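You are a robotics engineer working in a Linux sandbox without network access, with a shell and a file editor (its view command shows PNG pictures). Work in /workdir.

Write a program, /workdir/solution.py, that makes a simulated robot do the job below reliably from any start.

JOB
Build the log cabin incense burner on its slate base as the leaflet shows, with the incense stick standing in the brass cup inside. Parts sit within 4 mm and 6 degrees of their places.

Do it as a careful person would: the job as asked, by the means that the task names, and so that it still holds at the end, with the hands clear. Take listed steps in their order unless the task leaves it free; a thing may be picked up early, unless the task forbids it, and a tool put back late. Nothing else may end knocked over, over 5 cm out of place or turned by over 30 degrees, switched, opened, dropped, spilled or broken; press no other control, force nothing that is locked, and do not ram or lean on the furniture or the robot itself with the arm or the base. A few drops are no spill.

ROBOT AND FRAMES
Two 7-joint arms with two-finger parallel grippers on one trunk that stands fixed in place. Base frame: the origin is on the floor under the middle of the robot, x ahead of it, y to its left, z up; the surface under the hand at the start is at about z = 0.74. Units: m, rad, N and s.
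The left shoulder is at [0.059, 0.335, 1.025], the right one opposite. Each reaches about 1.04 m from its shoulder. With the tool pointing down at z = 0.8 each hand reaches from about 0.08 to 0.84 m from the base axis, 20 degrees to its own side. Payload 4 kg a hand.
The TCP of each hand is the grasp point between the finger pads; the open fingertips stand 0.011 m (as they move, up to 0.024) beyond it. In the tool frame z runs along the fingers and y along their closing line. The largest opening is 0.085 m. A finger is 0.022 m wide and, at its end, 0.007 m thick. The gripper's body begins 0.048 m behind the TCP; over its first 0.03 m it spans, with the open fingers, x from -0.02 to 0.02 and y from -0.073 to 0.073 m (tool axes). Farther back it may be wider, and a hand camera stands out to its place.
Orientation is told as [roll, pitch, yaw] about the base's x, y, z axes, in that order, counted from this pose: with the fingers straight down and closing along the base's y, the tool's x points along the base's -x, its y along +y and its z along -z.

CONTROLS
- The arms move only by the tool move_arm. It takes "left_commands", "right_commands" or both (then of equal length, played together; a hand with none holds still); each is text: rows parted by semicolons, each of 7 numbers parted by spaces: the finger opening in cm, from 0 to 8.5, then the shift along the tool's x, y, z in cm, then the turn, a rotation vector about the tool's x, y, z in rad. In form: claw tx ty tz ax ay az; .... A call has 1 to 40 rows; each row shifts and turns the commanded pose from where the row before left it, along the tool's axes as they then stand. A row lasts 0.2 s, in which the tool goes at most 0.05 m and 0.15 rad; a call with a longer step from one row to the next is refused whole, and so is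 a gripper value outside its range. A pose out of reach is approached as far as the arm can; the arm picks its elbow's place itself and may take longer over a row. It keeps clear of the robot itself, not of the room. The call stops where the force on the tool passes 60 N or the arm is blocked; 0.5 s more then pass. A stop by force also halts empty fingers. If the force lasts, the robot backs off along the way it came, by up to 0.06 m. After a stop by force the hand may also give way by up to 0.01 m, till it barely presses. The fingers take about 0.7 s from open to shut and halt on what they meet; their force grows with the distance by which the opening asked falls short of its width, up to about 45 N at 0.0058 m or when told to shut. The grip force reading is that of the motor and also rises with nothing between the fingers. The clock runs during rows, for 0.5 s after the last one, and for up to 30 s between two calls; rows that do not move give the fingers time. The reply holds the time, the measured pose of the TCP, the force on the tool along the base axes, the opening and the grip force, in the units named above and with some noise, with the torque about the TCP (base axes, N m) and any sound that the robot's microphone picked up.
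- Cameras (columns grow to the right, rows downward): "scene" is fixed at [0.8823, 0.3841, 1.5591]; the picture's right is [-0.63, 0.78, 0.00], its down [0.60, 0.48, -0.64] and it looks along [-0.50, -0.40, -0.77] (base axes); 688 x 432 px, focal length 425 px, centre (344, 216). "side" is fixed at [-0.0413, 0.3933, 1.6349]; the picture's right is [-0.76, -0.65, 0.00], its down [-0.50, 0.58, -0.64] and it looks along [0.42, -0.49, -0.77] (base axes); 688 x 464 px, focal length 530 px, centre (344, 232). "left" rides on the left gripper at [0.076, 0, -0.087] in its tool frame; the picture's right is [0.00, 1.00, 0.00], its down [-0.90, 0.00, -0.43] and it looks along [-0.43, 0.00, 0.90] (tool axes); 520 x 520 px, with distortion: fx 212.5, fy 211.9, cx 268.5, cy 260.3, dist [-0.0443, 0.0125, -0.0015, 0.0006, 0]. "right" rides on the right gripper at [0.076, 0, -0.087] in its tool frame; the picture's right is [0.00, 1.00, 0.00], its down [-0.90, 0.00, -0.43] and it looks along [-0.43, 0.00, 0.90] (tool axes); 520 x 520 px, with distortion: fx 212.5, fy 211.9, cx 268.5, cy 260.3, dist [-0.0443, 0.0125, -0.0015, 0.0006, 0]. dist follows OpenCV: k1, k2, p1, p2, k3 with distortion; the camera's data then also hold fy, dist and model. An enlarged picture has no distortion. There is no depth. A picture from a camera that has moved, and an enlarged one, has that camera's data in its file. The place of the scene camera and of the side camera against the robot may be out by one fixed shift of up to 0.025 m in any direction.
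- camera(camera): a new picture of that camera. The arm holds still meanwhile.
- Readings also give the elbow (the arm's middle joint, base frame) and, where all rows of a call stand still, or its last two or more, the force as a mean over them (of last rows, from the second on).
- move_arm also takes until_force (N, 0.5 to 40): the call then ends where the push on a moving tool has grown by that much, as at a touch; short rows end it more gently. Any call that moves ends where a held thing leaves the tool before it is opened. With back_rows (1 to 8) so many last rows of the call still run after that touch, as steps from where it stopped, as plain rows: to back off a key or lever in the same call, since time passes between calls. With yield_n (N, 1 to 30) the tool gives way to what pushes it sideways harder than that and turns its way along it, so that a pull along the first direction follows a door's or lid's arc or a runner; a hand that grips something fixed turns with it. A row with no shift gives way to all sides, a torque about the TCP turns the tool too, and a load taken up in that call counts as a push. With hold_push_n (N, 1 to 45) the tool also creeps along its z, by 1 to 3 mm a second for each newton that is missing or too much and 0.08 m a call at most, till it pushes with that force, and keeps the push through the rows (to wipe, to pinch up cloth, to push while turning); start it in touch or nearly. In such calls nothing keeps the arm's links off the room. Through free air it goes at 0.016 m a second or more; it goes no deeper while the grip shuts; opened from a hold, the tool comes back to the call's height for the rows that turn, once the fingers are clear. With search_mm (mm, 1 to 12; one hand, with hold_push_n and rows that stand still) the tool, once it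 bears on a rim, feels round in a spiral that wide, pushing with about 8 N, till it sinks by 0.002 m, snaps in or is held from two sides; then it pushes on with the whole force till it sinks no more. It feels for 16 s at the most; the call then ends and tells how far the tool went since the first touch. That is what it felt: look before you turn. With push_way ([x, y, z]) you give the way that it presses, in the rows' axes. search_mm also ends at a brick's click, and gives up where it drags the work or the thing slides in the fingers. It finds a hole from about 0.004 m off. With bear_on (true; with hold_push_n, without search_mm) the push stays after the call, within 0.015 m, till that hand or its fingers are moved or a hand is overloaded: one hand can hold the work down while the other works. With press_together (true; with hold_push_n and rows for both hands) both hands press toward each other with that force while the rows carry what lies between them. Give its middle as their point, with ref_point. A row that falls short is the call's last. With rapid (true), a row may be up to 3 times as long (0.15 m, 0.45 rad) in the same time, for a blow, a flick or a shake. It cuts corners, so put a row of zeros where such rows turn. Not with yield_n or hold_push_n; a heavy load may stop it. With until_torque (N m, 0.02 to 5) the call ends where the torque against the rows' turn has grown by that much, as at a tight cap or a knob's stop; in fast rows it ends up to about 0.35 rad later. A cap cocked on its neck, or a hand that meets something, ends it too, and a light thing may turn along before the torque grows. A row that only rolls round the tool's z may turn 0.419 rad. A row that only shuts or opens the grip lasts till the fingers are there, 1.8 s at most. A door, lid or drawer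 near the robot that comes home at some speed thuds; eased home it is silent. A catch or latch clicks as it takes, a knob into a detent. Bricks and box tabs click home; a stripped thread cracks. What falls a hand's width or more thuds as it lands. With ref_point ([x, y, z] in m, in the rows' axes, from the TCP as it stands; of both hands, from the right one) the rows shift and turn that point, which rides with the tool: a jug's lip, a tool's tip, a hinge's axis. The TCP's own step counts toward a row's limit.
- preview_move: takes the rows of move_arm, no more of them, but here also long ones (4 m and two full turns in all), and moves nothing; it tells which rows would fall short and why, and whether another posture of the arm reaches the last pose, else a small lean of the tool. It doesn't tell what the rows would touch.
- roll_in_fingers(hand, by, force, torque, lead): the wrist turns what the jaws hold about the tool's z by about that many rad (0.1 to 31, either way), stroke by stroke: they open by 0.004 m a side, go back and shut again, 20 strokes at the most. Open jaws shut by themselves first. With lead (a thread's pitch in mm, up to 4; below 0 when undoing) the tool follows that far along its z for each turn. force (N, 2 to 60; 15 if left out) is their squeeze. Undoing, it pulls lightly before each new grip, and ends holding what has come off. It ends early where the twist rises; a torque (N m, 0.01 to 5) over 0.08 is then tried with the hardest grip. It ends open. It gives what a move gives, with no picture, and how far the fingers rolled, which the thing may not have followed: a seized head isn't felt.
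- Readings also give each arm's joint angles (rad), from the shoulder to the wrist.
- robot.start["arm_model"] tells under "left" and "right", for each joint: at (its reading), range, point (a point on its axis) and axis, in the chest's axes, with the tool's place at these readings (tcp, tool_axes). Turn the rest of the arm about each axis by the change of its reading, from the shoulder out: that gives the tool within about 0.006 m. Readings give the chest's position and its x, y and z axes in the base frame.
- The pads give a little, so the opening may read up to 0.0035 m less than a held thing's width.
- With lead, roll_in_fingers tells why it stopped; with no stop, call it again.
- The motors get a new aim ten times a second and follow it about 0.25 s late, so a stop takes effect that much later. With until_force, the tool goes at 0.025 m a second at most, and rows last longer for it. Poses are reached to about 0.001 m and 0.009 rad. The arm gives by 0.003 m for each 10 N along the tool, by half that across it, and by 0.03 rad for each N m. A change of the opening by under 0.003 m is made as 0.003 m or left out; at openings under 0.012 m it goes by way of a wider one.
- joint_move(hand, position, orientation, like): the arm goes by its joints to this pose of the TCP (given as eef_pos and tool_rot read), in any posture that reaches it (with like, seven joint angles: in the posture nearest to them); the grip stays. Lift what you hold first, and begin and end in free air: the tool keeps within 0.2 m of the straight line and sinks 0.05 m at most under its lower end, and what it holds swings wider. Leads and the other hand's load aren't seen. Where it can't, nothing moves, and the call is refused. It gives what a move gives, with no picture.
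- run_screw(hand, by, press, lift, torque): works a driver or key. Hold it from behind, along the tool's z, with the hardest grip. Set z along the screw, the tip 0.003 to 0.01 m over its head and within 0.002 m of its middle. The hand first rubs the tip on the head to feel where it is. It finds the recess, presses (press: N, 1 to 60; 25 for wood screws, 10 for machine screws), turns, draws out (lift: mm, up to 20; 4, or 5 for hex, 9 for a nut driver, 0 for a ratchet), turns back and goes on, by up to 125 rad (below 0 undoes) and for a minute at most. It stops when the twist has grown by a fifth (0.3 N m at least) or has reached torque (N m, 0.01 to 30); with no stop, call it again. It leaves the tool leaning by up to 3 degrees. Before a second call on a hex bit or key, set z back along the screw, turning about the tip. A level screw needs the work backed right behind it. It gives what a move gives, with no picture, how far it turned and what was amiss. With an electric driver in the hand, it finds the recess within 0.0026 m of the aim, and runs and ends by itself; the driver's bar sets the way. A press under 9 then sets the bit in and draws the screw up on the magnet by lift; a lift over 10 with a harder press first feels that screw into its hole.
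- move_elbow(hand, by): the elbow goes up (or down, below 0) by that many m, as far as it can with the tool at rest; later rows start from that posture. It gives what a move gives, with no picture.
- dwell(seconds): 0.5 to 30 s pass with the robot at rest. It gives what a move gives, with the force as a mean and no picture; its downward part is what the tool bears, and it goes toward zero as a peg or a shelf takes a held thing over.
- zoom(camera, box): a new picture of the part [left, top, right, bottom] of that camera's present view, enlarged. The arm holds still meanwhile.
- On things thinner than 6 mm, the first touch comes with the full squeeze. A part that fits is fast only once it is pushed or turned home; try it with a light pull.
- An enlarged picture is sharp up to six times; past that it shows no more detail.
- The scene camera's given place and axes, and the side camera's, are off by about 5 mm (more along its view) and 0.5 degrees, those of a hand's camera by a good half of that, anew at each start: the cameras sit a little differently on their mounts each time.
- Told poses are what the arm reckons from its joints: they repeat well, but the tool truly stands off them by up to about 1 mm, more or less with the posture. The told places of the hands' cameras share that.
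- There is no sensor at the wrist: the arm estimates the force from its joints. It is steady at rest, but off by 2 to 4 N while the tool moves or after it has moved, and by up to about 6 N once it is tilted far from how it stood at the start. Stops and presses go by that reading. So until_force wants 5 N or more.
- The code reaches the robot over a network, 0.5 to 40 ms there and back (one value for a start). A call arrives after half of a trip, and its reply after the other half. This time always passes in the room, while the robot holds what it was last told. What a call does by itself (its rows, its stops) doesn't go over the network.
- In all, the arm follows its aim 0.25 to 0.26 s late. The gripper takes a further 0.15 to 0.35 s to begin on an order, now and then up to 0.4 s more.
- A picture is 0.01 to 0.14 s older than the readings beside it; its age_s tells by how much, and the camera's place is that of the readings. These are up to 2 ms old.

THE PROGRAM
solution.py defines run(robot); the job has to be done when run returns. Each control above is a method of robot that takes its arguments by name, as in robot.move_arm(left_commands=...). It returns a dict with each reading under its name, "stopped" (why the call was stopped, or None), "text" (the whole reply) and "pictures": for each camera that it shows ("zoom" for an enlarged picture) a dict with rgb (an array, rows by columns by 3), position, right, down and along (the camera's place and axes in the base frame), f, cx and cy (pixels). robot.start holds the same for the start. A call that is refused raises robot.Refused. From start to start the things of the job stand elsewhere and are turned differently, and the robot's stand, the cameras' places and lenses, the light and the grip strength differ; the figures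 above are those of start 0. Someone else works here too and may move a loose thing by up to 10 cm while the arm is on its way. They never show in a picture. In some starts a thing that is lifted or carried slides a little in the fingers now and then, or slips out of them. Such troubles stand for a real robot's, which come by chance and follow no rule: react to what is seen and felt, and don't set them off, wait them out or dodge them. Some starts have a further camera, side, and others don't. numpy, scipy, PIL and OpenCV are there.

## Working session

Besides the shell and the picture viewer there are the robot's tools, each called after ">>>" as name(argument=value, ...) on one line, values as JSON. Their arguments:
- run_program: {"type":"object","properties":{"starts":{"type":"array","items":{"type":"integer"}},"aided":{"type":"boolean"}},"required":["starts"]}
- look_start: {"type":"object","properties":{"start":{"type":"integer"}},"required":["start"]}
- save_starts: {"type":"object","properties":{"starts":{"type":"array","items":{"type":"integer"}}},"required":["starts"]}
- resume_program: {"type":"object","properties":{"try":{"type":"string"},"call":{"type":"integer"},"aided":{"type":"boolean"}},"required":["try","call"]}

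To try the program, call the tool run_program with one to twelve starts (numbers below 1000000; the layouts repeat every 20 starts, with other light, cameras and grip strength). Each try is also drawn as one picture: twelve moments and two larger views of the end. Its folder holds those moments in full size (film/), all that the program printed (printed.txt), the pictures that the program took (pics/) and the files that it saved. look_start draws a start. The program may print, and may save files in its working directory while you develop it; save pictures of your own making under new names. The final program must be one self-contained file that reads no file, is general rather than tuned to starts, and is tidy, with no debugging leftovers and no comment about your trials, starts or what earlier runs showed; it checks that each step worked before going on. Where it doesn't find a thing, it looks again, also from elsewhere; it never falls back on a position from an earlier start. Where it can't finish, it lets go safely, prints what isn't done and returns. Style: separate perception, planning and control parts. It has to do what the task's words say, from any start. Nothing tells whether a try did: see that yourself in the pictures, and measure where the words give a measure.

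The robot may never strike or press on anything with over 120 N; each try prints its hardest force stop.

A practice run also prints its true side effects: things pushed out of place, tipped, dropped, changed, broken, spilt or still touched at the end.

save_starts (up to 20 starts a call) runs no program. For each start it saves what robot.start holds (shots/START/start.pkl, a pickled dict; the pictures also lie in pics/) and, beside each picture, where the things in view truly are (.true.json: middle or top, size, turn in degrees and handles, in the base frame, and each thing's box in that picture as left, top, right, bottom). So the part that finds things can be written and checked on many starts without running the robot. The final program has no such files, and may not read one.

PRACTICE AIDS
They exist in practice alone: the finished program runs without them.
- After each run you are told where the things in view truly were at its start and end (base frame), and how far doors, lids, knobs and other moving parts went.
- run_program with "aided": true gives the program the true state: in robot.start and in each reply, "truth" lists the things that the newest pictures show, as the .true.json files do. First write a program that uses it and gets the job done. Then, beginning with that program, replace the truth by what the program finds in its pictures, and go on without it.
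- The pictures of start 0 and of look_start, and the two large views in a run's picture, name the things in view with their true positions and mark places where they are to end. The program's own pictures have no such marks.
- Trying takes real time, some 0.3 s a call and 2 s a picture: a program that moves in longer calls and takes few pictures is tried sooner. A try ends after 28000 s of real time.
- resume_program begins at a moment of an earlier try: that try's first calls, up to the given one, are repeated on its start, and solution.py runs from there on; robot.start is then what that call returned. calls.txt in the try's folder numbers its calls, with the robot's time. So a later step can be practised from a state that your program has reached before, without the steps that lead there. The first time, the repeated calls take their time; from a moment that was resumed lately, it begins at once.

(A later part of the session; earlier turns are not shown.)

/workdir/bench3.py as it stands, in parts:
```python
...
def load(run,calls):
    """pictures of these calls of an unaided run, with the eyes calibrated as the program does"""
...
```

```bash
cd /workdir; cat src/80_job.py; cat src/68_paths.py
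```

```text
# ---------------------------------------------------------------------------
# The job
# ---------------------------------------------------------------------------

TOUCH = 8.0
MOST_SETBACKS, MOST_DEAD_ENDS = 22, 2


class Builder:
    """Builds the cabin part by part, in the leaflet's order, and mends what goes wrong on the way."""

    def __init__(self, robot):
        self.scene = Scene()
        self.crew = Crew(robot, self.scene)
        self.lookout = Lookout(self.crew, self.scene)
        self.dead_ends = 0

    def pick(self, plan):
        """Takes a part, looking at it twice on the way down; gives the arm."""
        scene, arm, part, grip = self.scene, self.crew.use(plan.arm), plan.part, plan.grip
        arm.opening = plan.opening
        self.crew.travel(arm, backed(part.pose @ grip.take, 0.06))
        others = scene.finds([part]) + self.crew.other(arm).finds()[:1]

        def sight(believed):
            seen = self.lookout.sight(arm, believed, others)
            if seen is None:
                scene.remove(plan.part)
                arm.setbacks.append(believed.pose @ grip.take)
                raise Trouble(f"the {believed.kind.name} is not where it was", believed.pose[:3, 3])
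            return seen

        part = sight(part)
        top = apply(part.pose, part.kind.hull.points)[:, 2].max() - TABLE_TOP
        rise = top + 0.008 - lowest(hand_solid(round(plan.opening / MM)), part.pose @ grip.take)
        arm.go([backed(part.pose @ grip.take, rise)], settle=2)
        take = sight(part).pose @ grip.take
        scene.remove(plan.part)
        arm.go([backed(take, rise - 0.004), take], until_force=TOUCH)
        arm.grasp(grip.load)
        if not self.lookout.sight_load(arm):
            arm.release()
            arm.setbacks.append(take)
            raise Trouble(f"the {part.kind.name} does not sit in the fingers as it should", take[:3, 3])
        return arm

    def aim(self, arm, seat):
        """Looks at the load and the cabin, and makes sure that they can still be brought together."""
        scene, kind = self.scene, arm.load.kind
        if not self.lookout.sight_load(arm):
            arm.send([np.zeros(6)])
            raise Trouble(f"the {kind.name} has shifted in the fingers", arm.tool[:3, 3])
        self.lookout.sight_cabin(arm)
        home = scene.base @ seat.place @ inverse(arm.load.held)
        if np.isinf(pose_costs(arm, home[None], STEEP_LIMIT)[0]
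                    + crowding(home, arm.load.width + RELEASE_ROOM, scene.cloud(), GRAZING)):
            raise Trouble(f"the {kind.name} has turned too far in the fingers", arm.tool[:3, 3])

    def put_in(self, arm, slots):
        """Brings the load to one of the slots, lets it down and checks that it sits."""
        scene, kind = self.scene, arm.load.kind
        seat = plan_seat(scene, arm, arm.load, slots, scene.cloud(), GRAZING)
        if np.isinf(seat.cost):
            raise Trouble(f"the {kind.name} cannot be put in as it is held", arm.tool[:3, 3])
        slot = seat.slot

        def tool_at(offset):
            return scene.base @ shifted(seat.place, offset) @ inverse(arm.load.held)

        self.crew.travel(arm, tool_at(slot.entry + 0.02 * UP))
        self.aim(arm, seat)
        arm.go([tool_at(slot.entry + 0.01 * UP), tool_at(slot.entry)], settle=2)
        for push in (TOUCH, TOUCH, 1.6 * TOUCH):
            self.aim(arm, seat)
            home = tool_at(-0.0005 * UP)
            arm.move([tool_at((slot.entry[2] - 0.003) * UP), home], until_force=push, settle=1)
            if distance(arm.tool, home) < 0.0035:
                break
            arm.go([backed(arm.tool, 0.004), tool_at(slot.entry)], settle=2)
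        else:
            arm.setbacks.append(home)
            raise Trouble(f"the {kind.name} does not go into its place", home[:3, 3])
        arm.release()
        arm.back_off(settle=2)
        sits = self.lookout.sits(arm, slot)
        scene.built.append(slot)
        if not sits:
            raise Trouble(f"the {kind.name} may not sit right", home[:3, 3])

    def put_down(self, arm):
        """Sets the load down on a free place of the table; gives how it should lie there."""
        kind = self.crew.use(arm).load.kind
        landing = plan_landing(self.scene, arm, arm.load)
        if landing is None:
            raise Stuck(f"there is no place to put the {kind.name} down")
        self.crew.travel(arm, landing.pose @ inverse(arm.load.held))
        sure = self.lookout.sight_load(arm)
        down = landing.pose @ inverse(arm.load.held)
        arm.go([shifted(down, (0.012 if sure else 0.04) * UP)])
        arm.move([shifted(down, -0.002 * UP)], until_force=6.0)
        arm.release()
        arm.back_off()
        return landing

    def hand_over(self, giver):
        """Lets the other hand take the load from its top; gives the arm that holds it then."""
        taker, kind = self.crew.other(giver), giver.load.kind
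        plan = plan_handover(giver, taker, giver.load, self.scene.cloud())
        if np.isinf(plan.cost):
            return giver
        self.crew.travel(giver, plan.pose @ inverse(giver.load.held), settle=0)
        giver.go([plan.pose @ inverse(giver.load.held)], settle=2)
        if not self.lookout.sight_load(giver):
            return giver
        part = Find(kind, giver.tool @ giver.load.held, rest=None)
        self.pick(Pick(taker, part, plan.grip, plan.grip.load.width + GRASP_ROOM, plan.cost))
        giver.release()
        giver.back_off()
        return taker

    def push(self, plan):
        """Pushes a part along the table; gives how it should lie then."""
        arm = self.crew.use(plan.arm)
        arm.opening = 0.0
        self.crew.travel(arm, plan.start, settle=0)
        arm.go([shifted(plan.start, 0.04 * UP)], settle=2)
        self.scene.remove(plan.part)
        arm.go([plan.start], until_force=TOUCH)
        arm.move([shifted(plan.start, plan.shift)], until_force=1.5 * TOUCH)
        arm.move([shifted(arm.tool, -0.006 * unit(plan.shift))])
        arm.back_off()
        return plan.part._replace(pose=shifted(plan.part.pose, plan.shift))

    def fetch(self, parts, slots):
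        """Moves one of the parts straight into one of the slots; tells whether there was a way."""
        scene, cloud = self.scene, self.scene.cloud(parts)
        plan = plan_pick(scene, self.crew.arms, parts, upright_grips(slots[0].kind),
                         lambda arm, load: plan_seat(scene, arm, load, slots, cloud).cost)
        if plan is None:
            return False
        if plan.part.kind is ROOF:
            self.look_before_roofing(plan, slots[0])
        self.put_in(self.pick(plan), slots)
        return True

    def look_before_roofing(self, plan, slot):
        """The roof will hide the cabin, so that is measured beforehand, from the same pose."""
        scene, arm = self.scene, self.crew.use(plan.arm)
        seat = plan_seat(scene, arm, plan.grip.load, [slot], scene.cloud([plan.part]))
        arm.opening = WIDE_OPEN
        self.crew.travel(arm, scene.base @ shifted(seat.place, 0.03 * UP) @ inverse(plan.grip.load.held))
        self.lookout.sight_cabin(arm)

    def rearrange(self, parts):
        """Sets one of the parts upright on a free place. Failing that, it is laid down in another way or,
        if the fingers have no room to take it, pushed clear. Gives how it should lie then."""
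        scene, arms = self.scene, self.crew.arms
        kind, cloud = parts[0].kind, scene.cloud(parts)

        def in_one_go(arm, load):
            return lie_cost(load, [0])

        def by_both_hands(arm, load):
            return plan_handover(arm, self.crew.other(arm), load, cloud).cost

        def anyhow(arm, load):
            return lie_cost(load, range(1, len(kind.rests)))

        plan = (plan_pick(scene, arms, parts, any_grips(kind), in_one_go)
                or plan_pick(scene, arms, parts, giving_grips(kind), by_both_hands, tolerance=2.5)
                or plan_pick(scene, arms, parts, any_grips(kind), anyhow))
        if plan is None:
            push = plan_push(scene, arms, parts)
            if push:
                return self.push(push)
            plan = plan_pick(scene, arms, parts, any_grips(kind), anyhow, least=GRAZING)
        if plan is None:
            self.dead_ends += 1
            if self.dead_ends > MOST_DEAD_ENDS:
                raise Stuck(f"there is no way to take the {kind.name}")
            scene.remove(parts[0])
            raise Trouble(f"the {kind.name} cannot be taken as it seems to lie", parts[0].pose[:3, 3])
        arm = self.pick(plan)
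        return self.put_down(arm if upright_lies(arm.load) else self.hand_over(arm))

    def advance(self, slots):
        """Takes the next step towards filling the slots; gives a spot that needs a new look, if any."""
        scene, kind = self.scene, slots[0].kind
        if not scene.loose_of(kind):
            self.lookout.look_over(least=POSSIBLE)
        parts = scene.in_the_way()[:1] or scene.loose_of(kind)
        if not parts:
            raise Stuck(f"the {kind.name} was not found")
        if parts[0].kind is kind and self.fetch(parts, slots):
            last_chance = all(slot.kind is ROOF for slot in scene.open_slots())
            return scene.base[:2, 3] if last_chance else None
        moved = self.rearrange(parts)
        return None if self.lookout.inspect(moved, LIKELY) else moved.pose[:2, 3]

    def take_stock(self, spot):
        """Frees the hands and looks at what may have changed round a spot."""
        for arm in sorted(self.crew.arms, key=lambda arm: arm.load is not None):
            if arm.load:
                self.lookout.inspect(self.put_down(arm), LIKELY)
            elif not arm.parked:
                arm.back_off()
        self.lookout.look_over(spot)

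    def build(self):
        """Surveys the table and goes on step by step till every slot is filled."""
        self.lookout.survey()
        self.lookout.look_over()
        spot = None
        for _ in range(len(SLOTS) + MOST_SETBACKS):
            try:
                if spot is not None:
                    self.take_stock(spot)
                slots = self.scene.open_slots()
                if not slots:
                    return
                spot = self.advance(slots)
            except Trouble as trouble:
                print(f"{trouble}; looking again")
                spot = trouble.spot
        raise Stuck("too much has gone wrong")

    def finish(self):
        """Sets down what is still held, and takes the hands clear."""
        for arm in self.crew.arms:
            with contextlib.suppress(Trouble, Stuck):
                if arm.load:
                    self.put_down(arm)
            with contextlib.suppress(Trouble):
                if arm.load:
                    arm.move([shifted(arm.tool, (TABLE_TOP - arm.tool[2, 3]) * UP)], until_force=6.0)
                    arm.release()
                    arm.back_off()
            with contextlib.suppress(Trouble):
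                if not arm.parked:
                    self.crew.park(arm)


def run(robot):
    builder = Builder(robot)
    try:
        builder.build()
    except (Stuck, Trouble) as reason:
        print(f"stopped: {reason}")
    builder.finish()
    left = [slot.kind.name for slot in SLOTS if slot not in builder.scene.built]
    print(f"not done: {', '.join(left)}" if left else "the cabin is built")


# ---------------------------------------------------------------------------
# Planning: paths
# ---------------------------------------------------------------------------

EMPTY_HEIGHTS = (0.112, 0.137, 0.162, 0.192, 0.232, 0.282)
LOADED_HEIGHTS = (0.052, 0.07, 0.09, *EMPTY_HEIGHTS)


def view_pose(arm, spot, height, twist, lean=0.0):
    """A tool pose that puts the camera at this height over a spot, as near as the arm can."""
    bearing = np.arctan2(*(np.asarray(spot)[:2] - arm.reach.shoulder[:2])[::-1])
    R = tool_rotation(bearing - twist, lean * np.array([np.sin(bearing), -np.cos(bearing), 0]))
    camera = np.r_[spot[0], spot[1], TABLE_TOP + height]
    return arm.reach.pulled_in(pose(camera - R @ arm.eye.mount[:3, 3], R))


def parking(arm):
    return view_pose(arm, (0.42, 0.63 * arm.sign), 0.4, np.clip(arm.twist, -1.2, 1.2))


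def lifted(reach, T, height, bodies):
    """The pose raised till hand and load are this high over the table, and kept within reach."""
    low = min(lowest(solid, T @ local) for solid, local in bodies)
    return reach.pulled_in(shifted(T, max(height - low, 0) * UP))


def route(arm, goal, cloud):
    """A path up from where the tool is, over all that stands on the table, to a pose above the goal; or None."""
    bodies = [(hand_solid(round(max(arm.opening, arm.gap) / MM)), np.eye(4))]
    if arm.load:
        bodies.append((arm.load.kind.solid, arm.load.held))
    sweep = arm.reach.sweep(arm.tool, arm.twist, goal)
    best, widest = None, 0.0
    for height in LOADED_HEIGHTS if arm.load else EMPTY_HEIGHTS:
        path = [lifted(arm.reach, T, height, bodies) for T in sweep]
        gap = min(room(solid, T @ local, cloud) for T in path for solid, local in bodies)
        if gap > widest + 0.003:
            best, widest = path, gap
        if gap > 0.02:
            break
    if best and best[0][2, 3] - arm.tool[2, 3] > 0.035:
        best.insert(0, arm.reach.pulled_in(shifted(arm.tool, 0.03 * UP)))
    return best
```

```bash
cd /workdir; cat src/75_lookout.py; cat src/60_reach.py; cat joints.py
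```

```text
# ---------------------------------------------------------------------------
# Looking: keeps the scene up to date with the hands' cameras
# ---------------------------------------------------------------------------

SURVEY_HEIGHT, REVIEW_HEIGHT, CLOSE_HEIGHT = 0.43, 0.31, 0.24
REVIEW_REACH = 0.26
SURE, LIKELY, POSSIBLE, DOUBTFUL = 0.8, 0.55, 0.4, 0.3
CABIN_DOUBT = np.array([0.01, 0.01, 0.0008, 0.002, 0.002, 0.1])
ASKEW = np.array([0.003, 0.003, 0.0012, 0.03, 0.03, 0.06])
LOOSE_IN_HAND = np.array([0.008, 0.0006, 0.008, 0.02, 0.2, 0.02])
SUNK_IN_HAND = np.array([0.001, 0.0004, 0.008, 0.006, 0.012, 0.01])
FAST_IN_HAND = np.array([0.001, 0.0004, 0.0007, 0.006, 0.012, 0.01])
SLIDES = [(x, 0, z, 0, a, 0) for x, z, a in ((0.014, 0, 0), (-0.014, 0, 0), (0, 0.01, 0), (0, 0, 0.2), (0, 0, -0.2))]


def fit_with_retries(picture, kind, guess, others, frame, doubt, reaches, steps):
    """Fits a part; unless that is convincing, also from guesses moved by these steps in `frame`."""
    best = fit_shape([picture], kind.shape, guess, others, frame, doubt, reaches)
    for step in steps if best.score < 0.87 else ():
        moved = frame @ nudged(np.eye(4), np.array(step, float)) @ inverse(frame) @ guess
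        fit = fit_shape([picture], kind.shape, moved, others, frame, doubt, reaches)
        if fit.score > best.score + 0.08:
            best = fit
    return best


class Lookout:
    """Decides from where to look, takes the pictures, and notes in the scene what they show."""

    def __init__(self, crew, scene):
        self.crew, self.scene = crew, scene
        self.misses = []

    def shows(self, find, score, least):
        """Whether a thing shows well enough. One that was missed before, and then found again in the very
        same place, is only hard to see; it passes with half the score."""
        again = any(miss.kind is find.kind and find.kind.mismatch(miss.pose, find.pose) < 0.006 for miss in self.misses)
        if score > (least / 2 if again else least):
            return True
        self.misses.append(find)
        return False

    def view(self, arm, spot, height, twist=0.0, lean=0.0, points=None):
        """A picture from over a spot, or from as near to there as the hand gets."""
        arm.opening = WIDE_OPEN
        try:
            self.crew.travel(arm, view_pose(arm, spot, height, twist, lean))
        except Trouble:
            arm.back_off(settle=2)
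        return arm.look(points, 0.025)

    def calibrate(self, arm):
        """Finds the base, and from several views of it the error of the camera's mount; gives the views."""
        twist = np.sign(arm.twist)
        for x, y in ((0.45, 0.08), (0.55, -0.02), (0.45, 0.25), (0.45, 0.08)):
            first = self.view(arm, (x, y * arm.sign), SURVEY_HEIGHT, 1.8 * twist)
            arm.eye.white, arm.eye.error = table_colour(first), np.zeros(6)
            for base in search([first], Volume([first], WORK_AREA), [BASE]):
                self.scene.base = base.pose
                corners = apply(base.pose, BASE.hull.points)
                close = [self.view(arm, base.pose[:2, 3], CLOSE_HEIGHT, share * twist, lean, corners)
                         for share, lean in ((1.9, 0.0), (-1.5, 0.0), (0.0, 0.3))]
                fit = fit_shape([first, *close], BASE.shape, base.pose, eye=arm.eye, reaches=(14, 7, 3, 1.5, 1.2))
                if fit.score > SURE:
                    self.scene.base = fit.pose
                    return first, close
        raise Stuck("the slate base was not found")

    def survey(self):
        """Finds the table's edges and all that stands on it. The base, seen from aside on the way, also
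        tells how each camera is turned about the vertical."""
        scene, pictures = self.scene, []
        for arm in self.crew.arms:
            first, close = self.calibrate(self.crew.use(arm))
            wide = [first] + [self.view(arm, (x, y * arm.sign), SURVEY_HEIGHT, lean=lean)
                              for x, y, lean in ((0.68, 0.1, 0.25), (0.68, 0.4, 0.2), (0.44, 0.42, 0.0))]
            scene.base = fit_shape(wide + close, BASE.shape, scene.base, eye=arm.eye, reaches=(7, 3, 1.5, 1.2)).pose
            pictures += wide
        leaflet = search(pictures, Volume(pictures, WORK_AREA), [LEAFLET], scene.finds())
        scene.table = Volume(pictures, WORK_AREA, leaflet).table_outline()
        for arm in self.crew.arms:
            arm.eye.table = scene.table
        scene.loose = leaflet + search(pictures, Volume(pictures, WORK_AREA, leaflet), PARTS, scene.finds() + leaflet)

    def look_over(self, spot=None, least=LIKELY):
        """Looks closely round a spot, and then all over the table as long as a part is missing."""
        spots = [np.array(p) for p in itertools.product((0.38, 0.62), (0, 0.26, -0.26, 0.5, -0.5))]
        if spot is not None:
            self.review(spot, least)
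            spots.sort(key=lambda other: np.linalg.norm(other - spot))
        for other in spots:
            if self.scene.missing():
                self.review(other, least)

    def review(self, spot, least):
        """Makes sure of everything near a spot, from four sides; a missing part has to show this well."""
        scene, arm = self.scene, self.crew.arm_for(spot)
        out = unit(spot - arm.reach.shoulder[:2])
        pictures = [self.view(arm, spot + ahead * out + aside * out[::-1] * [-1, 1], REVIEW_HEIGHT)
                    for ahead, aside in ((-0.04, 0.0), (0.05, 0.12), (0.14, 0.0), (0.05, -0.12))]
        area = np.array([spot - REVIEW_REACH, spot + REVIEW_REACH])

        def near(T):
            return np.linalg.norm(T[:2, 3] - spot) < REVIEW_REACH - 0.04

        doubted = []
        if near(scene.base):
            self.find_cabin(pictures, area)
            for slot in scene.exposed():
                scene.built.remove(slot)
                doubted.append(Find(slot.kind, scene.base @ slot.place, rest=None))
        doubted += [find for find in scene.loose if find.kind in PARTS and near(find.pose)]
        for find in doubted:
            scene.remove(find)
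        moved = self.confirm(pictures, doubted)
        for kind in scene.missing():
            while kind in scene.missing():
                guesses = search_stray(pictures, kind, scene.finds(), area)
                if not guesses or guesses[0].score < DOUBTFUL or not self.inspect(guesses[0], least, moved):
                    break
        for find in moved:
            if find.kind in scene.missing() and not any(clash(find, other) for other in scene.finds()):
                if self.confirm(pictures, [find]):
                    self.inspect(find, POSSIBLE, [other for other in moved if other is not find])

    def confirm(self, pictures, finds):
        """Notes those of the finds that show where they were, or are hidden there; gives the others."""
        believed, moved = self.scene.finds() + finds, []
        for find in finds:
            if unmoved(pictures, find, [other for other in believed if other is not find]):
                self.scene.add(find)
            else:
                moved.append(find)
        return moved

    def find_cabin(self, pictures, area):
        """Fits the cabin where it is believed to be and, if it does not show there, searches the area."""
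        scene = self.scene

        def fitted(guess):
            return fit_shape(best_views(pictures, BASE, guess, 4), scene.cabin(), guess, reaches=(10, 4, 2))

        fit = fitted(scene.base)
        if fit.score < LIKELY:
            fit = max([fit, *map(fitted, Volume(pictures, area).matches(BASE, 8))], key=lambda fit: fit.score)
        if fit.score > DOUBTFUL:
            scene.base = fit.pose

    def inspect(self, guess, least, doubted=()):
        """Looks closely at a part from three sides, and notes it if it shows this well."""
        scene, kind = self.scene, guess.kind
        spot = apply(guess.pose, kind.solid.middle)[:2]
        arm, corners = self.crew.arm_for(spot), apply(guess.pose, kind.hull.points)
        bearing = np.arctan2(*(spot - arm.reach.shoulder[:2])[::-1])
        twist = wrap(2 * (bearing - np.arctan2(guess.pose[1, 0], guess.pose[0, 0]))) / 2 if kind in LOGS else 0.0
        ahead, aside = turn((bearing - twist) * UP)[:2, :2].T
        pictures = [self.view(arm, spot + 0.05 * ahead + shift * aside, REVIEW_HEIGHT, twist, points=corners)
                    for shift in (0.18, 0.0, -0.18)]
        area = spot + np.array([[-1], [1]]) * (kind.solid.radius + 0.04)
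        guesses = [guess, *search_stray(pictures, kind, scene.finds(), area)[:3]]
        find = explain(pictures, kind, [guess.pose for guess in guesses], scene.finds(), scene.places(kind), doubted)
        if find.score > least:
            scene.add(find)
        return find.score > least

    def sight(self, arm, part, others):
        """A part as the arm's camera sees it now; None if it does not lie about as believed."""
        kind = part.kind
        picture = arm.look(apply(part.pose, kind.hull.points), 0.02)
        frame = pose(apply(part.pose, kind.solid.middle))
        steps = [np.r_[shift * part.pose[:3, 0], 0, 0, 0] for shift in both(0.015)] if kind in LOGS else ()
        fit = fit_with_retries(picture, kind, part.pose, solids(others), frame,
                               ASKEW if part.rest is None else ON_TABLE, (7, 3, 1.2), steps)
        seen = part._replace(pose=fit.pose)
        same = angle(fit.pose, part.pose) < 0.5 and length_credit([picture], seen, others)
        return seen if same and self.shows(part, fit.score, min(0.6, 0.75 * part.score)) else None

    def sight_load(self, arm):
        """Sees where the part sits in the hand: as before, sunk a little, or moved anyhow between the
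        pads, whichever is the least change that fits. Tells whether it was made out."""
        kind, others = arm.load.kind, solids(self.scene.finds() + self.crew.other(arm).finds()[:1])
        picture = arm.look(apply(arm.tool @ arm.load.held, kind.hull.points), 0.015)
        tool = arm.tool
        believed = tool @ arm.load.held
        down = unit(tool[2, 1] * tool[:3, 1] - UP)
        frame = pose(tool[:3, 3], np.c_[np.cross(tool[:3, 1], down), tool[:3, 1], down])
        fits = [fit_shape([picture], kind.shape, believed, others, frame, FAST_IN_HAND, (2.5, 1.2)),
                fit_shape([picture], kind.shape, believed, others, frame, SUNK_IN_HAND, (8, 3, 1.2)),
                fit_with_retries(picture, kind, believed, others, frame, LOOSE_IN_HAND, (8, 3, 1.2), SLIDES)]
        fit = fits[np.argmin([(1.2 - fit.score) * penalty for fit, penalty in zip(fits, (1.0, 1.08, 1.25))])]
        if fit.score > DOUBTFUL:
            arm.load = arm.load._replace(held=inverse(tool) @ fit.pose)
        return fit.score > DOUBTFUL

    def follow_cabin(self, arm, newcomers):
        """Takes a picture of the cabin and corrects its pose if it shows well; gives the picture and the fit."""
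        scene = self.scene
        picture = arm.look(apply(scene.base, BASE.hull.points), 0.03)
        guide, rest = scene.guide()
        others = [*solids(newcomers + scene.loose), *((solid, scene.base @ place) for solid, place in rest)]
        fit = fit_shape([picture], guide, scene.base, others, doubt=CABIN_DOUBT, reaches=(6, 2.5, 1.2))
        if fit.score > LIKELY and fit.doubt[:2].max() < 0.5 * MM:
            scene.base = fit.pose
        return picture, fit

    def sight_cabin(self, arm):
        """Sees where the cabin stands, as far as it shows past the load."""
        _, fit = self.follow_cabin(arm, arm.finds()[1:])
        if fit.seen > 40 and not self.shows(Find(BASE, self.scene.base), fit.score, 0.45):
            raise Trouble("the cabin is not where it was", self.scene.base[:3, 3])

    def sits(self, arm, slot):
        """Whether a part that has just been let go shows in its slot; one that is hidden passes."""
        scene, kind = self.scene, slot.kind
        picture, _ = self.follow_cabin(arm, [Find(kind, scene.base @ slot.place)])
        place = scene.base @ slot.place
        if refit([picture], kind, place, scene.finds(), SEAT_PLAY, (2,)).seen < 10:
            return True
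        best = explain([picture], kind, [place], scene.finds(), [place])
        return best.score > 0.45 and kind.mismatch(best.pose, place) < SEATED


# ---------------------------------------------------------------------------
# Planning: what an arm can reach
# ---------------------------------------------------------------------------

FINGERS_DOWN = np.diag([-1.0, 1.0, -1.0])
NEAREST, FARTHEST = 0.275, 0.722
MOST_TWIST = 2.8


def tool_rotation(heading, lean=(0, 0, 0)):
    """Fingers down with the camera's side towards `heading`, then leant by a turn vector."""
    return turn(lean) @ turn((heading - np.pi) * UP) @ FINGERS_DOWN


def heading_and_lean(T):
    axis = np.cross(-UP, T[:3, 2])
    lean = unit(axis) * np.arctan2(np.linalg.norm(axis), -T[2, 2])
    x = turn(-lean) @ T[:3, 0]
    return np.arctan2(x[1], x[0]), lean


class Reach:
    """An elbow-up model of one arm; its methods take one tool pose or a stack of them."""

    def __init__(self, start, side):
        model = start["arm_model"][side]
        shoulder, elbow, wrist = np.array(model["point"])[[1, 3, 5]]
        self.shoulder = np.array(start["chest position"]) + shoulder @ np.array(start["chest axes"])
        self.upper, self.fore = np.linalg.norm(elbow - shoulder), np.linalg.norm(wrist - elbow)
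        self.hand = np.linalg.norm(model["tcp"] - wrist)
        self.twist_sign = -np.sign(model["axis"][6][2])

    def wrist(self, T):
        return T[..., :3, 3] - self.hand * T[..., :3, 2] - self.shoulder

    def bearing(self, T):
        wrist = self.wrist(T)
        return np.arctan2(wrist[..., 1], wrist[..., 0])

    def posture(self, T):
        """The wrist's distance from the shoulder, its bend and its twist."""
        wrist, x, z = self.wrist(T), T[..., :3, 0], T[..., :3, 2]
        span = np.linalg.norm(wrist, axis=-1)
        out = unit(wrist)
        up = unit(UP - out * out[..., 2:])
        cosine = np.clip((span ** 2 + self.fore ** 2 - self.upper ** 2) / (2 * span * self.fore), -1, 1)[..., None]
        forearm = cosine * out - np.sqrt(1 - cosine ** 2) * up
        hinge = unit(np.cross(forearm, z))
        bend = np.arccos(np.clip((forearm * z).sum(-1), -1, 1))
        bend = np.where((hinge * np.cross(UP, out)).sum(-1) > 0, bend, -bend)
        return span, bend, np.arctan2(-(x * hinge).sum(-1), (x * np.cross(z, hinge)).sum(-1))

    def strain(self, T):
        """Zero for an easy pose, rising towards the joints' ends, infinite beyond them."""
        span, bend, twist = self.posture(T)
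        margins = np.array([(FARTHEST - span) / 0.04, (span - NEAREST) / 0.06, (bend - 0.25) / 0.35,
                            (1.95 - bend) / 0.2, (MOST_TWIST - np.abs(twist)) / 0.6])
        return np.where(margins.min(0) < 0, np.inf, 1.5 * (np.maximum(1 - margins, 0) ** 2).sum(0))

    def pulled_in(self, T):
        """The pose moved level, towards or away from the shoulder, till the wrist is within reach."""
        wrist = self.wrist(T)
        level = np.hypot(*wrist[:2])
        limits = np.sqrt(np.maximum(np.array([NEAREST + 0.01, FARTHEST - 0.003]) ** 2 - wrist[2] ** 2, 0.2 ** 2))
        return shifted(T, np.r_[wrist[:2], 0] * (np.clip(level, *limits) / level - 1))

    def sweep(self, start, twist, goal):
        """Poses from start, where the wrist has this twist, to goal, turning the way the wrist can."""
        (heading0, lean0), (heading1, lean1) = heading_and_lean(start), heading_and_lean(goal)
        about_right = self.bearing(goal) - self.bearing(start) - (self.posture(goal)[2] - twist)
        swing = about_right + wrap(heading1 - heading0 - about_right)
        count = int(max(distance(start, goal) / 0.046, np.hypot(swing, np.linalg.norm(lean1 - lean0)) / 0.14)) + 1
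        return [pose(start[:3, 3] + s * (goal[:3, 3] - start[:3, 3]),
                     tool_rotation(heading0 + s * swing, lean0 + s * (lean1 - lean0)))
                for s in np.linspace(0, 1, count + 1)]
import pickle,numpy as np,glob,os,sys
out=pickle.load(open('joints.pkl','rb')) if os.path.exists('joints.pkl') else {}
for d in sys.argv[1:]:
    run=os.path.basename(d)
    if run not in out:
        if not os.path.exists(d+'/log.pkl'): continue
        L=pickle.load(open(d+'/log.pkl','rb'))
        out[run]=[(i,r['time_s'],np.array(r['left_joint angles']),np.array(r['right_joint angles']),np.array(r['left_eef_pos']),np.array(r['right_eef_pos']),np.array(r['left_elbow']),np.array(r['right_elbow']),[l[:150] for l in r.get('text','').split('\n') if 'out of reach' in l]) for i,(n,k,r) in enumerate(L) if 'time_s' in r and 'left_joint angles' in r]
        del L
    R=out[run]; s=run
    for k,side in ((2,'L'),(3,'R')):
        q=np.array([r[k] for r in R]); f=[r[0] for r in R if r[k][1]<0]
        s+=' | %s q1 %.1f..%.1f q2min %.2f q3 %.1f..%.1f q5 %.1f flip@%s'%(side,q[:,0].min(),q[:,0].max(),q[:,1].min(),q[:,2].min(),q[:,2].max(),np.abs(q[:,4]).max(),(f[0],len(f)) if f else '-')
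    print(s,'oor',sum(bool(r[8]) for r in R))
pickle.dump(out,open('joints.pkl','wb'))
```

```bash
cd /workdir; cat > t63.py <<'E'
import pickle,numpy as np,sys
L=pickle.load(open('runs/030_start125/log.pkl','rb'))
for i in range(138,158):
    n,k,r=L[i]
    if 'right_joint angles' in r:
        print(i,n,np.round(r['right_joint angles'],2),np.round(r['right_eef_pos'],3),np.round(r['right_tool_rot'],2),np.round(r['right_elbow'],2),r['stopped'])
        print('   ',[l[:260] for l in r['text'].split('\n') if ':' not in l[:28] or 'reach' in l or 'short' in l][:4])
    else: print(i,n,list(r)[:5])
print(L[149][2]['text'])
print(L[149][1])
E
python3 t63.py; python3 - <<'E'
import pickle
s=pickle.load(open('/workdir/shots/0/start.pkl','rb'))
print(s['arm_model'])
E
```

```text
138 move_arm [-1.22  0.72 -0.69  2.3   0.61  0.52  1.45] [ 0.272 -0.464  0.77 ] [-0.09  0.21 -1.75] [ 0.15 -0.59  1.34] None
    ["right joints allow a turn about the tool's z of: [6.283, -2.269]"]
139 move_arm [-1.22  0.72 -0.69  2.3   0.61  0.52  1.45] [ 0.272 -0.464  0.77 ] [-0.09  0.21 -1.75] [ 0.15 -0.59  1.34] None
    ["right joints allow a turn about the tool's z of: [6.283, -2.269]"]
140 zoom ['stopped', 'text', '1.58 times; it has an f, cx and cy of its own', 'pictures']
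141 move_arm [-1.42  0.5  -0.97  2.23  0.35  0.79  1.59] [ 0.278 -0.457  0.86 ] [-0.09  0.2  -1.78] [ 0.08 -0.53  1.4 ] stopped in row 6 (right hand): the held thing left the tool; the commanded pose is now the measured one
    ["right joints allow a turn about the tool's z of: [6.283, -2.793]", 'stopped in row 6 (right hand): the held thing left the tool; the commanded pose is now the measured one']
142 move_arm [-1.58  0.36 -1.13  2.1   0.18  1.02  1.72] [ 0.284 -0.458  0.93 ] [-0.08  0.2  -1.78] [ 0.05 -0.47  1.42] None
    ["right joints allow a turn about the tool's z of: [5.236, -2.793]"]
143 move_arm [-1.69 -0.25 -0.9   2.26 -0.22  1.05  0.41] [ 0.234 -0.432  0.963] [ 0.   -0.    2.63] [ 0.06 -0.22  1.43] None
    ["right joints allow a turn about the tool's z of: [4.363, -2.967]"]
144 zoom ['stopped', 'text', '0.96 times; it has an f, cx and cy of its own', 'pictures']
145 move_arm [-1.68 -0.1  -1.38  2.16 -0.12  1.    0.24] [ 0.305 -0.367  0.963] [-0.    0.    3.01] [ 0.05 -0.28  1.44] None
    ["right joints allow a turn about the tool's z of: [4.712, -2.967]"]
146 zoom ['stopped', 'text', '0.96 times; it has an f, cx and cy of its own', 'pictures']
147 move_arm [-2.63 -0.43 -1.68  2.   -0.47  1.14  0.64] [ 0.333 -0.488  0.962] [ 0.   -0.    2.64] [ 0.21 -0.23  1.41] None
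    ["right joints allow a turn about the tool's z of: [4.538, -2.793]"]
148 zoom ['stopped', 'text', '0.96 times; it has an f, cx and cy of its own', 'pictures']
149 move_arm [-3.06 -0.7  -1.48  1.58 -0.7   1.61  1.47] [ 0.342 -0.612  1.045] [0.01 0.   3.05] [ 0.33 -0.3   1.34] None
    ['right hand out of reach, approached as far as the arm can: row 5 (row 5: joint 1 at its end (1 is at the shoulder); short by 0.016 m and 0.035 rad)', "right joints allow a turn about the tool's z of: [4.538, -1.745]"]
150 move_arm [-3.06 -0.56 -1.58  1.44 -0.56  1.66  1.32] [ 0.343 -0.611  1.097] [0.01 0.   3.05] [ 0.29 -0.3   1.38] None
    ['right hand out of reach, approached as far as the arm can: row 3 (row 3: joint 1 at its end (1 is at the shoulder); short by 0.019 m and 0.0 rad)', "right joints allow a turn about the tool's z of: [4.363, -1.745]"]
151 zoom ['stopped', 'text', '0.96 times; it has an f, cx and cy of its own', 'pictures']
152 move_arm [-3.06 -0.56 -1.58  1.45 -0.56  1.65  1.34] [ 0.344 -0.612  1.097] [0.02 0.01 3.07] [ 0.29 -0.3   1.38] None
    ['right hand out of reach, approached as far as the arm can: row 2 (row 2: joint 1 at its end (1 is at the shoulder); short by 0.013 m and 0.105 rad)', "right joints allow a turn about the tool's z of: [4.538, -1.745]"]
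153 move_arm [-3.06 -0.53 -1.6   1.4  -0.54  1.69  1.31] [ 0.345 -0.612  1.115] [0.02 0.01 3.07] [ 0.28 -0.3   1.38] None
    ['right hand out of reach, approached as far as the arm can: row 2 (row 2: joint 1 at its end (1 is at the shoulder); short by 0.021 m and 0.0 rad)', "right joints allow a turn about the tool's z of: [4.363, -1.745]"]
154 zoom ['stopped', 'text', '4.90 times; it has an f, cx and cy of its own', 'pictures']
155 move_arm [-3.06 -0.53 -1.6   1.4  -0.54  1.68  1.33] [ 0.346 -0.613  1.113] [0.02 0.01 3.09] [ 0.28 -0.3   1.39] None
    ['right hand out of reach, approached as far as the arm can: row 2 (row 2: joint 1 at its end (1 is at the shoulder); short by 0.014 m and 0.087 rad)', "right joints allow a turn about the tool's z of: [4.538, -1.745]"]
156 move_arm [-3.06 -0.55 -1.54  1.35 -0.57  1.74  1.35] [ 0.346 -0.612  1.13 ] [0.03 0.01 3.1 ] [ 0.28 -0.3   1.38] None
    ['right hand out of reach, approached as far as the arm can: row 2 (row 2: joint 1 at its end (1 is at the shoulder); short by 0.023 m and 0.0 rad)', "right joints allow a turn about the tool's z of: [4.363, -1.745]"]
157 zoom ['stopped', 'text', '4.89 times; it has an f, cx and cy of its own', 'pictures']
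time_s: 233.3
left_eef_pos: [0.4464, 0.5568, 1.0555]
left_tool_rot: [0.003, 0.003, -1.264]
left_ft_force: [0.0, 1.0, 0.9]
left_wrist_torque: [-0.22, -0.03, -0.08]
left_finger_gap: 0.0344
left_grasp_force: 0.1
left_joint angles: [-0.079, 0.368, 0.668, 1.438, -0.227, 1.408, -1.127]
left_elbow: [0.2139, 0.349, 1.4161]
right_eef_pos: [0.3424, -0.6123, 1.0453]
right_tool_rot: [0.009, 0.002, 3.051]
right_ft_force: [0.6, 0.3, 1.2]
right_wrist_torque: [-0.14, 0.09, -0.16]
right_finger_gap: 0.0852
right_grasp_force: 0.0
right_joint angles: [-3.058, -0.698, -1.484, 1.578, -0.696, 1.613, 1.468]
right_elbow: [0.333, -0.2959, 1.3429]
right hand out of reach, approached as far as the arm can: row 5 (row 5: joint 1 at its end (1 is at the shoulder); short by 0.016 m and 0.035 rad)
right joints allow a turn about the tool's z of: [4.538, -1.745]
chest position: [-0.0001, 0.0001, 1.0248]
chest axes: [[1.0, 0.0, 0.0], [0.0, 1.0, 0.0], [0.0, 0.0, 1.0]]
{'right_commands': '8.5000 0.0000 0.0000 0.0000 -0.0000 0.0000 -0.0000;8.5000 1.9116 2.9069 -2.2640 0.0007 0.0006 -0.1152;8.5000 1.5661 3.1059 -2.2651 0.0006 0.0006 -0.1152;8.5000 1.2003 3.2640 -2.2663 0.0005 0.0007 -0.1152;8.5000 0.8188 3.3792 -2.2674 0.0005 0.0008 -0.1152'}
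{'left': {'at': [-0.14364, 0.42987, -0.61174, 1.43222, 0.24731, 1.35734, 2.66459], 'range': [[-3.05433, 3.05433], [-2.19911, 2.19911], [-3.05433, 3.05433], [0.03491, 2.53073], [-3.05433, 3.05433], [-2.04204, 2.04204], [-3.05433, 3.05433]], 'point': [[0.06, 0.33, -0.1284], [0.0592, 0.3353, 0.0], [0.1451, 0.3542, 0.1912], [0.2293, 0.3611, 0.384], [0.4077, 0.2618, 0.3413], [0.4995, 0.2141, 0.3188], [0.4993, 0.214, 0.1513]], 'axis': [[0.0, 0.0, -1.0], [-0.1431, 0.9897, 0.0], [0.4124, 0.0596, 0.909], [0.3995, 0.885, -0.2393], [0.8679, -0.4492, -0.2123], [0.4596, 0.8881, 0.0], [-0.0005, 0.0002, -1.0]], 'slides': [False, False, False, False, False, False, False], 'tcp': [0.4993, 0.214, 0.0093], 'tool_axes': [[-1.0, 0.0006, 0.0005], [0.0006, 1.0, 0.0002], [-0.0005, 0.0002, -1.0]]}, 'right': {'at': [-0.41521, 0.58085, -1.04563, 1.56032, 0.5154, 1.30132, 2.44154], 'range': [[-3.05433, 3.05433], [-2.19911, 2.19911], [-3.05433, 3.05433], [0.03491, 2.53073], [-3.05433, 3.05433], [-2.04204, 2.04204], [-3.05433, 3.05433]], 'point': [[0.06, -0.33, -0.1284], [0.0578, -0.3349, 0.0], [0.1609, -0.3873, 0.1759], [0.2636, -0.4291, 0.3548], [0.4144, -0.295, 0.3023], [0.4925, -0.2292, 0.2741], [0.4924, -0.2291, 0.1066]], 'axis': [[0.0, 0.0, 1.0], [0.4034, 0.915, 0.0], [-0.5021, 0.2213, -0.836], [-0.4596, 0.7506, 0.4748], [-0.7378, -0.6203, 0.2664], [-0.6436, 0.7654, -0.0003], [-0.0001, 0.0004, 1.0]], 'slides': [False, False, False, False, False, False, False], 'tcp': [0.4924, -0.2292, -0.0354], 'tool_axes': [[-1.0, 0.0009, -0.0001], [0.0009, 1.0, -0.0004], [0.0001, -0.0004, -1.0]]}}
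```

```bash
cd /workdir; export OMP_NUM_THREADS=1; python3 joints.py runs/028_* runs/029_* runs/030_*; grep -c UNWIND runs/0{28,29,30}_*/trace.txt | grep -v ":0"; df -h /workdir | tail -1
```

```text
028_start100 | L q1 -0.9..1.1 q2min 0.01 q3 -1.0..0.4 q5 0.9 flip@- | R q1 -0.6..1.1 q2min 0.01 q3 -1.1..0.4 q5 0.6 flip@- oor 0
028_start101 | L q1 -1.1..0.9 q2min 0.02 q3 -1.0..0.3 q5 0.7 flip@- | R q1 -0.5..0.9 q2min -0.00 q3 -0.4..0.8 q5 0.5 flip@(14, 1) oor 0
028_start102 | L q1 -1.2..1.0 q2min 0.02 q3 -1.2..0.5 q5 0.7 flip@- | R q1 -0.5..1.4 q2min 0.00 q3 -0.4..0.9 q5 0.6 flip@- oor 0
028_start103 | L q1 -0.9..0.8 q2min 0.02 q3 -0.8..0.2 q5 0.5 flip@- | R q1 -0.5..0.8 q2min 0.01 q3 -0.9..0.5 q5 0.5 flip@- oor 0
028_start104 | L q1 -0.9..1.2 q2min 0.01 q3 -0.8..0.6 q5 0.6 flip@- | R q1 -1.0..1.1 q2min 0.01 q3 -0.7..0.4 q5 0.6 flip@- oor 0
028_start105 | L q1 -0.8..1.1 q2min -0.19 q3 -0.6..0.8 q5 0.4 flip@(120, 4) | R q1 -1.5..1.0 q2min -0.27 q3 -1.0..0.8 q5 0.8 flip@(157, 4) oor 0
028_start106 | L q1 -0.7..1.2 q2min 0.01 q3 -0.9..0.9 q5 0.8 flip@- | R q1 -0.0..1.6 q2min -0.02 q3 -0.0..1.2 q5 0.8 flip@(14, 1) oor 0
028_start107 | L q1 -0.9..1.0 q2min 0.01 q3 -0.7..0.4 q5 0.5 flip@- | R q1 -0.9..0.9 q2min -0.16 q3 -1.3..0.6 q5 0.6 flip@(142, 1) oor 0
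028_start108 | L q1 -0.8..0.8 q2min 0.02 q3 -0.7..0.4 q5 0.4 flip@- | R q1 -1.2..0.9 q2min 0.01 q3 -0.8..0.3 q5 0.4 flip@- oor 0
028_start109 | L q1 -1.1..1.0 q2min -0.19 q3 -1.0..0.7 q5 0.7 flip@(166, 2) | R q1 -0.5..1.3 q2min 0.01 q3 -0.8..1.1 q5 0.7 flip@- oor 0
028_start110 | L q1 -0.8..0.8 q2min 0.01 q3 -0.7..0.5 q5 0.5 flip@- | R q1 -0.2..1.1 q2min 0.00 q3 -0.5..1.0 q5 0.7 flip@- oor 0
028_start111 | L q1 -0.7..0.9 q2min 0.01 q3 -0.6..0.6 q5 0.4 flip@- | R q1 -0.6..0.9 q2min 0.01 q3 -1.1..0.5 q5 0.6 flip@- oor 0
029_start112 | L q1 -0.8..1.1 q2min 0.00 q3 -0.7..0.6 q5 0.5 flip@- | R q1 -1.2..0.9 q2min 0.02 q3 -1.4..0.0 q5 0.7 flip@- oor 0
029_start113 | L q1 -0.2..1.1 q2min 0.01 q3 -0.6..1.0 q5 0.5 flip@- | R q1 -0.3..1.3 q2min -0.01 q3 -0.1..1.1 q5 0.8 flip@(14, 1) oor 0
029_start114 | L q1 -0.7..1.4 q2min -0.13 q3 -1.3..0.8 q5 0.8 flip@(513, 1) | R q1 -0.5..1.4 q2min 0.01 q3 -0.9..0.8 q5 0.8 flip@- oor 0
029_start115 | L q1 -1.3..1.1 q2min 0.01 q3 -1.1..0.4 q5 0.8 flip@- | R q1 -0.8..1.0 q2min 0.01 q3 -1.1..1.0 q5 0.9 flip@- oor 0
029_start116 | L q1 -0.7..1.1 q2min -0.05 q3 -0.6..0.6 q5 0.8 flip@(216, 2) | R q1 -0.6..1.0 q2min 0.01 q3 -0.6..0.5 q5 0.9 flip@- oor 0
029_start117 | L q1 -1.3..1.0 q2min 0.02 q3 -1.2..0.5 q5 0.8 flip@- | R q1 -0.4..1.1 q2min 0.01 q3 -0.7..0.9 q5 0.4 flip@- oor 0
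029_start118 | L q1 -0.1..1.2 q2min 0.01 q3 -0.5..1.2 q5 0.6 flip@- | R q1 -0.1..1.4 q2min -0.00 q3 -0.4..1.0 q5 0.6 flip@(14, 1) oor 0
029_start119 | L q1 -1.2..2.4 q2min -0.81 q3 -0.8..1.9 q5 0.8 flip@(0, 11) | R q1 -0.6..1.0 q2min 0.01 q3 -0.6..0.6 q5 0.4 flip@- oor 0
029_start120 | L q1 -0.7..1.1 q2min 0.00 q3 -0.9..0.5 q5 0.8 flip@- | R q1 -0.6..1.1 q2min 0.01 q3 -1.0..0.4 q5 0.5 flip@- oor 0
029_start121 | L q1 -0.9..1.2 q2min -0.19 q3 -0.7..1.1 q5 0.9 flip@(239, 1) | R q1 -1.1..0.8 q2min 0.00 q3 -1.1..0.4 q5 1.0 flip@- oor 0
029_start122 | L q1 -1.6..0.9 q2min -0.15 q3 -1.7..0.9 q5 1.2 flip@(93, 6) | R q1 -1.2..1.6 q2min -0.44 q3 -1.0..2.0 q5 0.9 flip@(14, 21) oor 0
029_start123 | L q1 -1.1..0.8 q2min 0.01 q3 -0.9..0.1 q5 0.6 flip@- | R q1 -0.7..1.1 q2min 0.00 q3 -0.8..0.7 q5 1.0 flip@- oor 0
030_start114 | L q1 -0.7..1.0 q2min -0.00 q3 -0.7..0.8 q5 0.6 flip@(29, 1) | R q1 -0.5..1.1 q2min 0.01 q3 -0.9..0.8 q5 0.7 flip@- oor 0
030_start124 | L q1 -0.8..2.4 q2min -0.80 q3 -0.6..1.9 q5 0.8 flip@(0, 11) | R q1 -1.0..1.1 q2min 0.01 q3 -0.7..0.4 q5 0.6 flip@- oor 0
030_start125 | L q1 -0.7..1.1 q2min 0.01 q3 -0.4..0.7 q5 0.4 flip@- | R q1 -3.1..0.8 q2min -1.11 q3 -1.9..0.4 q5 1.0 flip@(143, 276) oor 218
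030_start126 | L q1 -0.9..1.2 q2min -0.17 q3 -0.9..1.0 q5 0.8 flip@(39, 10) | R q1 -0.4..1.3 q2min -0.18 q3 -0.4..1.2 q5 0.7 flip@(14, 8) oor 0
030_start127 | L q1 -0.7..1.0 q2min 0.01 q3 -0.6..0.5 q5 0.4 flip@- | R q1 -0.8..1.0 q2min 0.01 q3 -0.9..0.6 q5 0.5 flip@- oor 0
030_start128 | L q1 -0.8..0.9 q2min 0.01 q3 -0.7..0.8 q5 1.1 flip@- | R q1 -1.3..0.7 q2min -0.01 q3 -1.3..-0.1 q5 0.9 flip@(143, 1) oor 0
030_start129 | L q1 -1.3..0.8 q2min 0.03 q3 -1.3..0.1 q5 0.8 flip@- | R q1 -0.3..1.1 q2min 0.00 q3 -0.6..0.9 q5 0.4 flip@- oor 0
030_start130 | L q1 -1.2..0.7 q2min 0.03 q3 -1.2..-0.0 q5 0.7 flip@- | R q1 -0.5..1.0 q2min 0.00 q3 -0.8..0.6 q5 0.4 flip@- oor 0
030_start131 | L q1 -0.9..0.8 q2min 0.01 q3 -0.8..0.4 q5 0.5 flip@- | R q1 -0.7..0.9 q2min 0.01 q3 -1.2..0.3 q5 0.7 flip@- oor 0
030_start132 | L q1 -0.9..1.0 q2min -0.02 q3 -0.8..0.5 q5 0.8 flip@(220, 1) | R q1 -0.9..1.1 q2min -0.15 q3 -1.4..0.6 q5 0.7 flip@(126, 2) oor 0
030_start133 | L q1 -0.2..1.1 q2min 0.01 q3 -0.5..1.1 q5 0.5 flip@- | R q1 -0.3..1.3 q2min -0.02 q3 -0.0..1.2 q5 0.9 flip@(14, 1) oor 0
030_start134 | L q1 -1.3..0.8 q2min -0.16 q3 -1.3..0.2 q5 1.0 flip@(113, 1) | R q1 -0.5..1.1 q2min 0.01 q3 -0.8..0.9 q5 0.8 flip@- oor 0
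runs/029_start119/trace.txt:1
runs/029_start122/trace.txt:2
runs/030_start124/trace.txt:1
/dev/vda        252G   11G   71G  13% /
```

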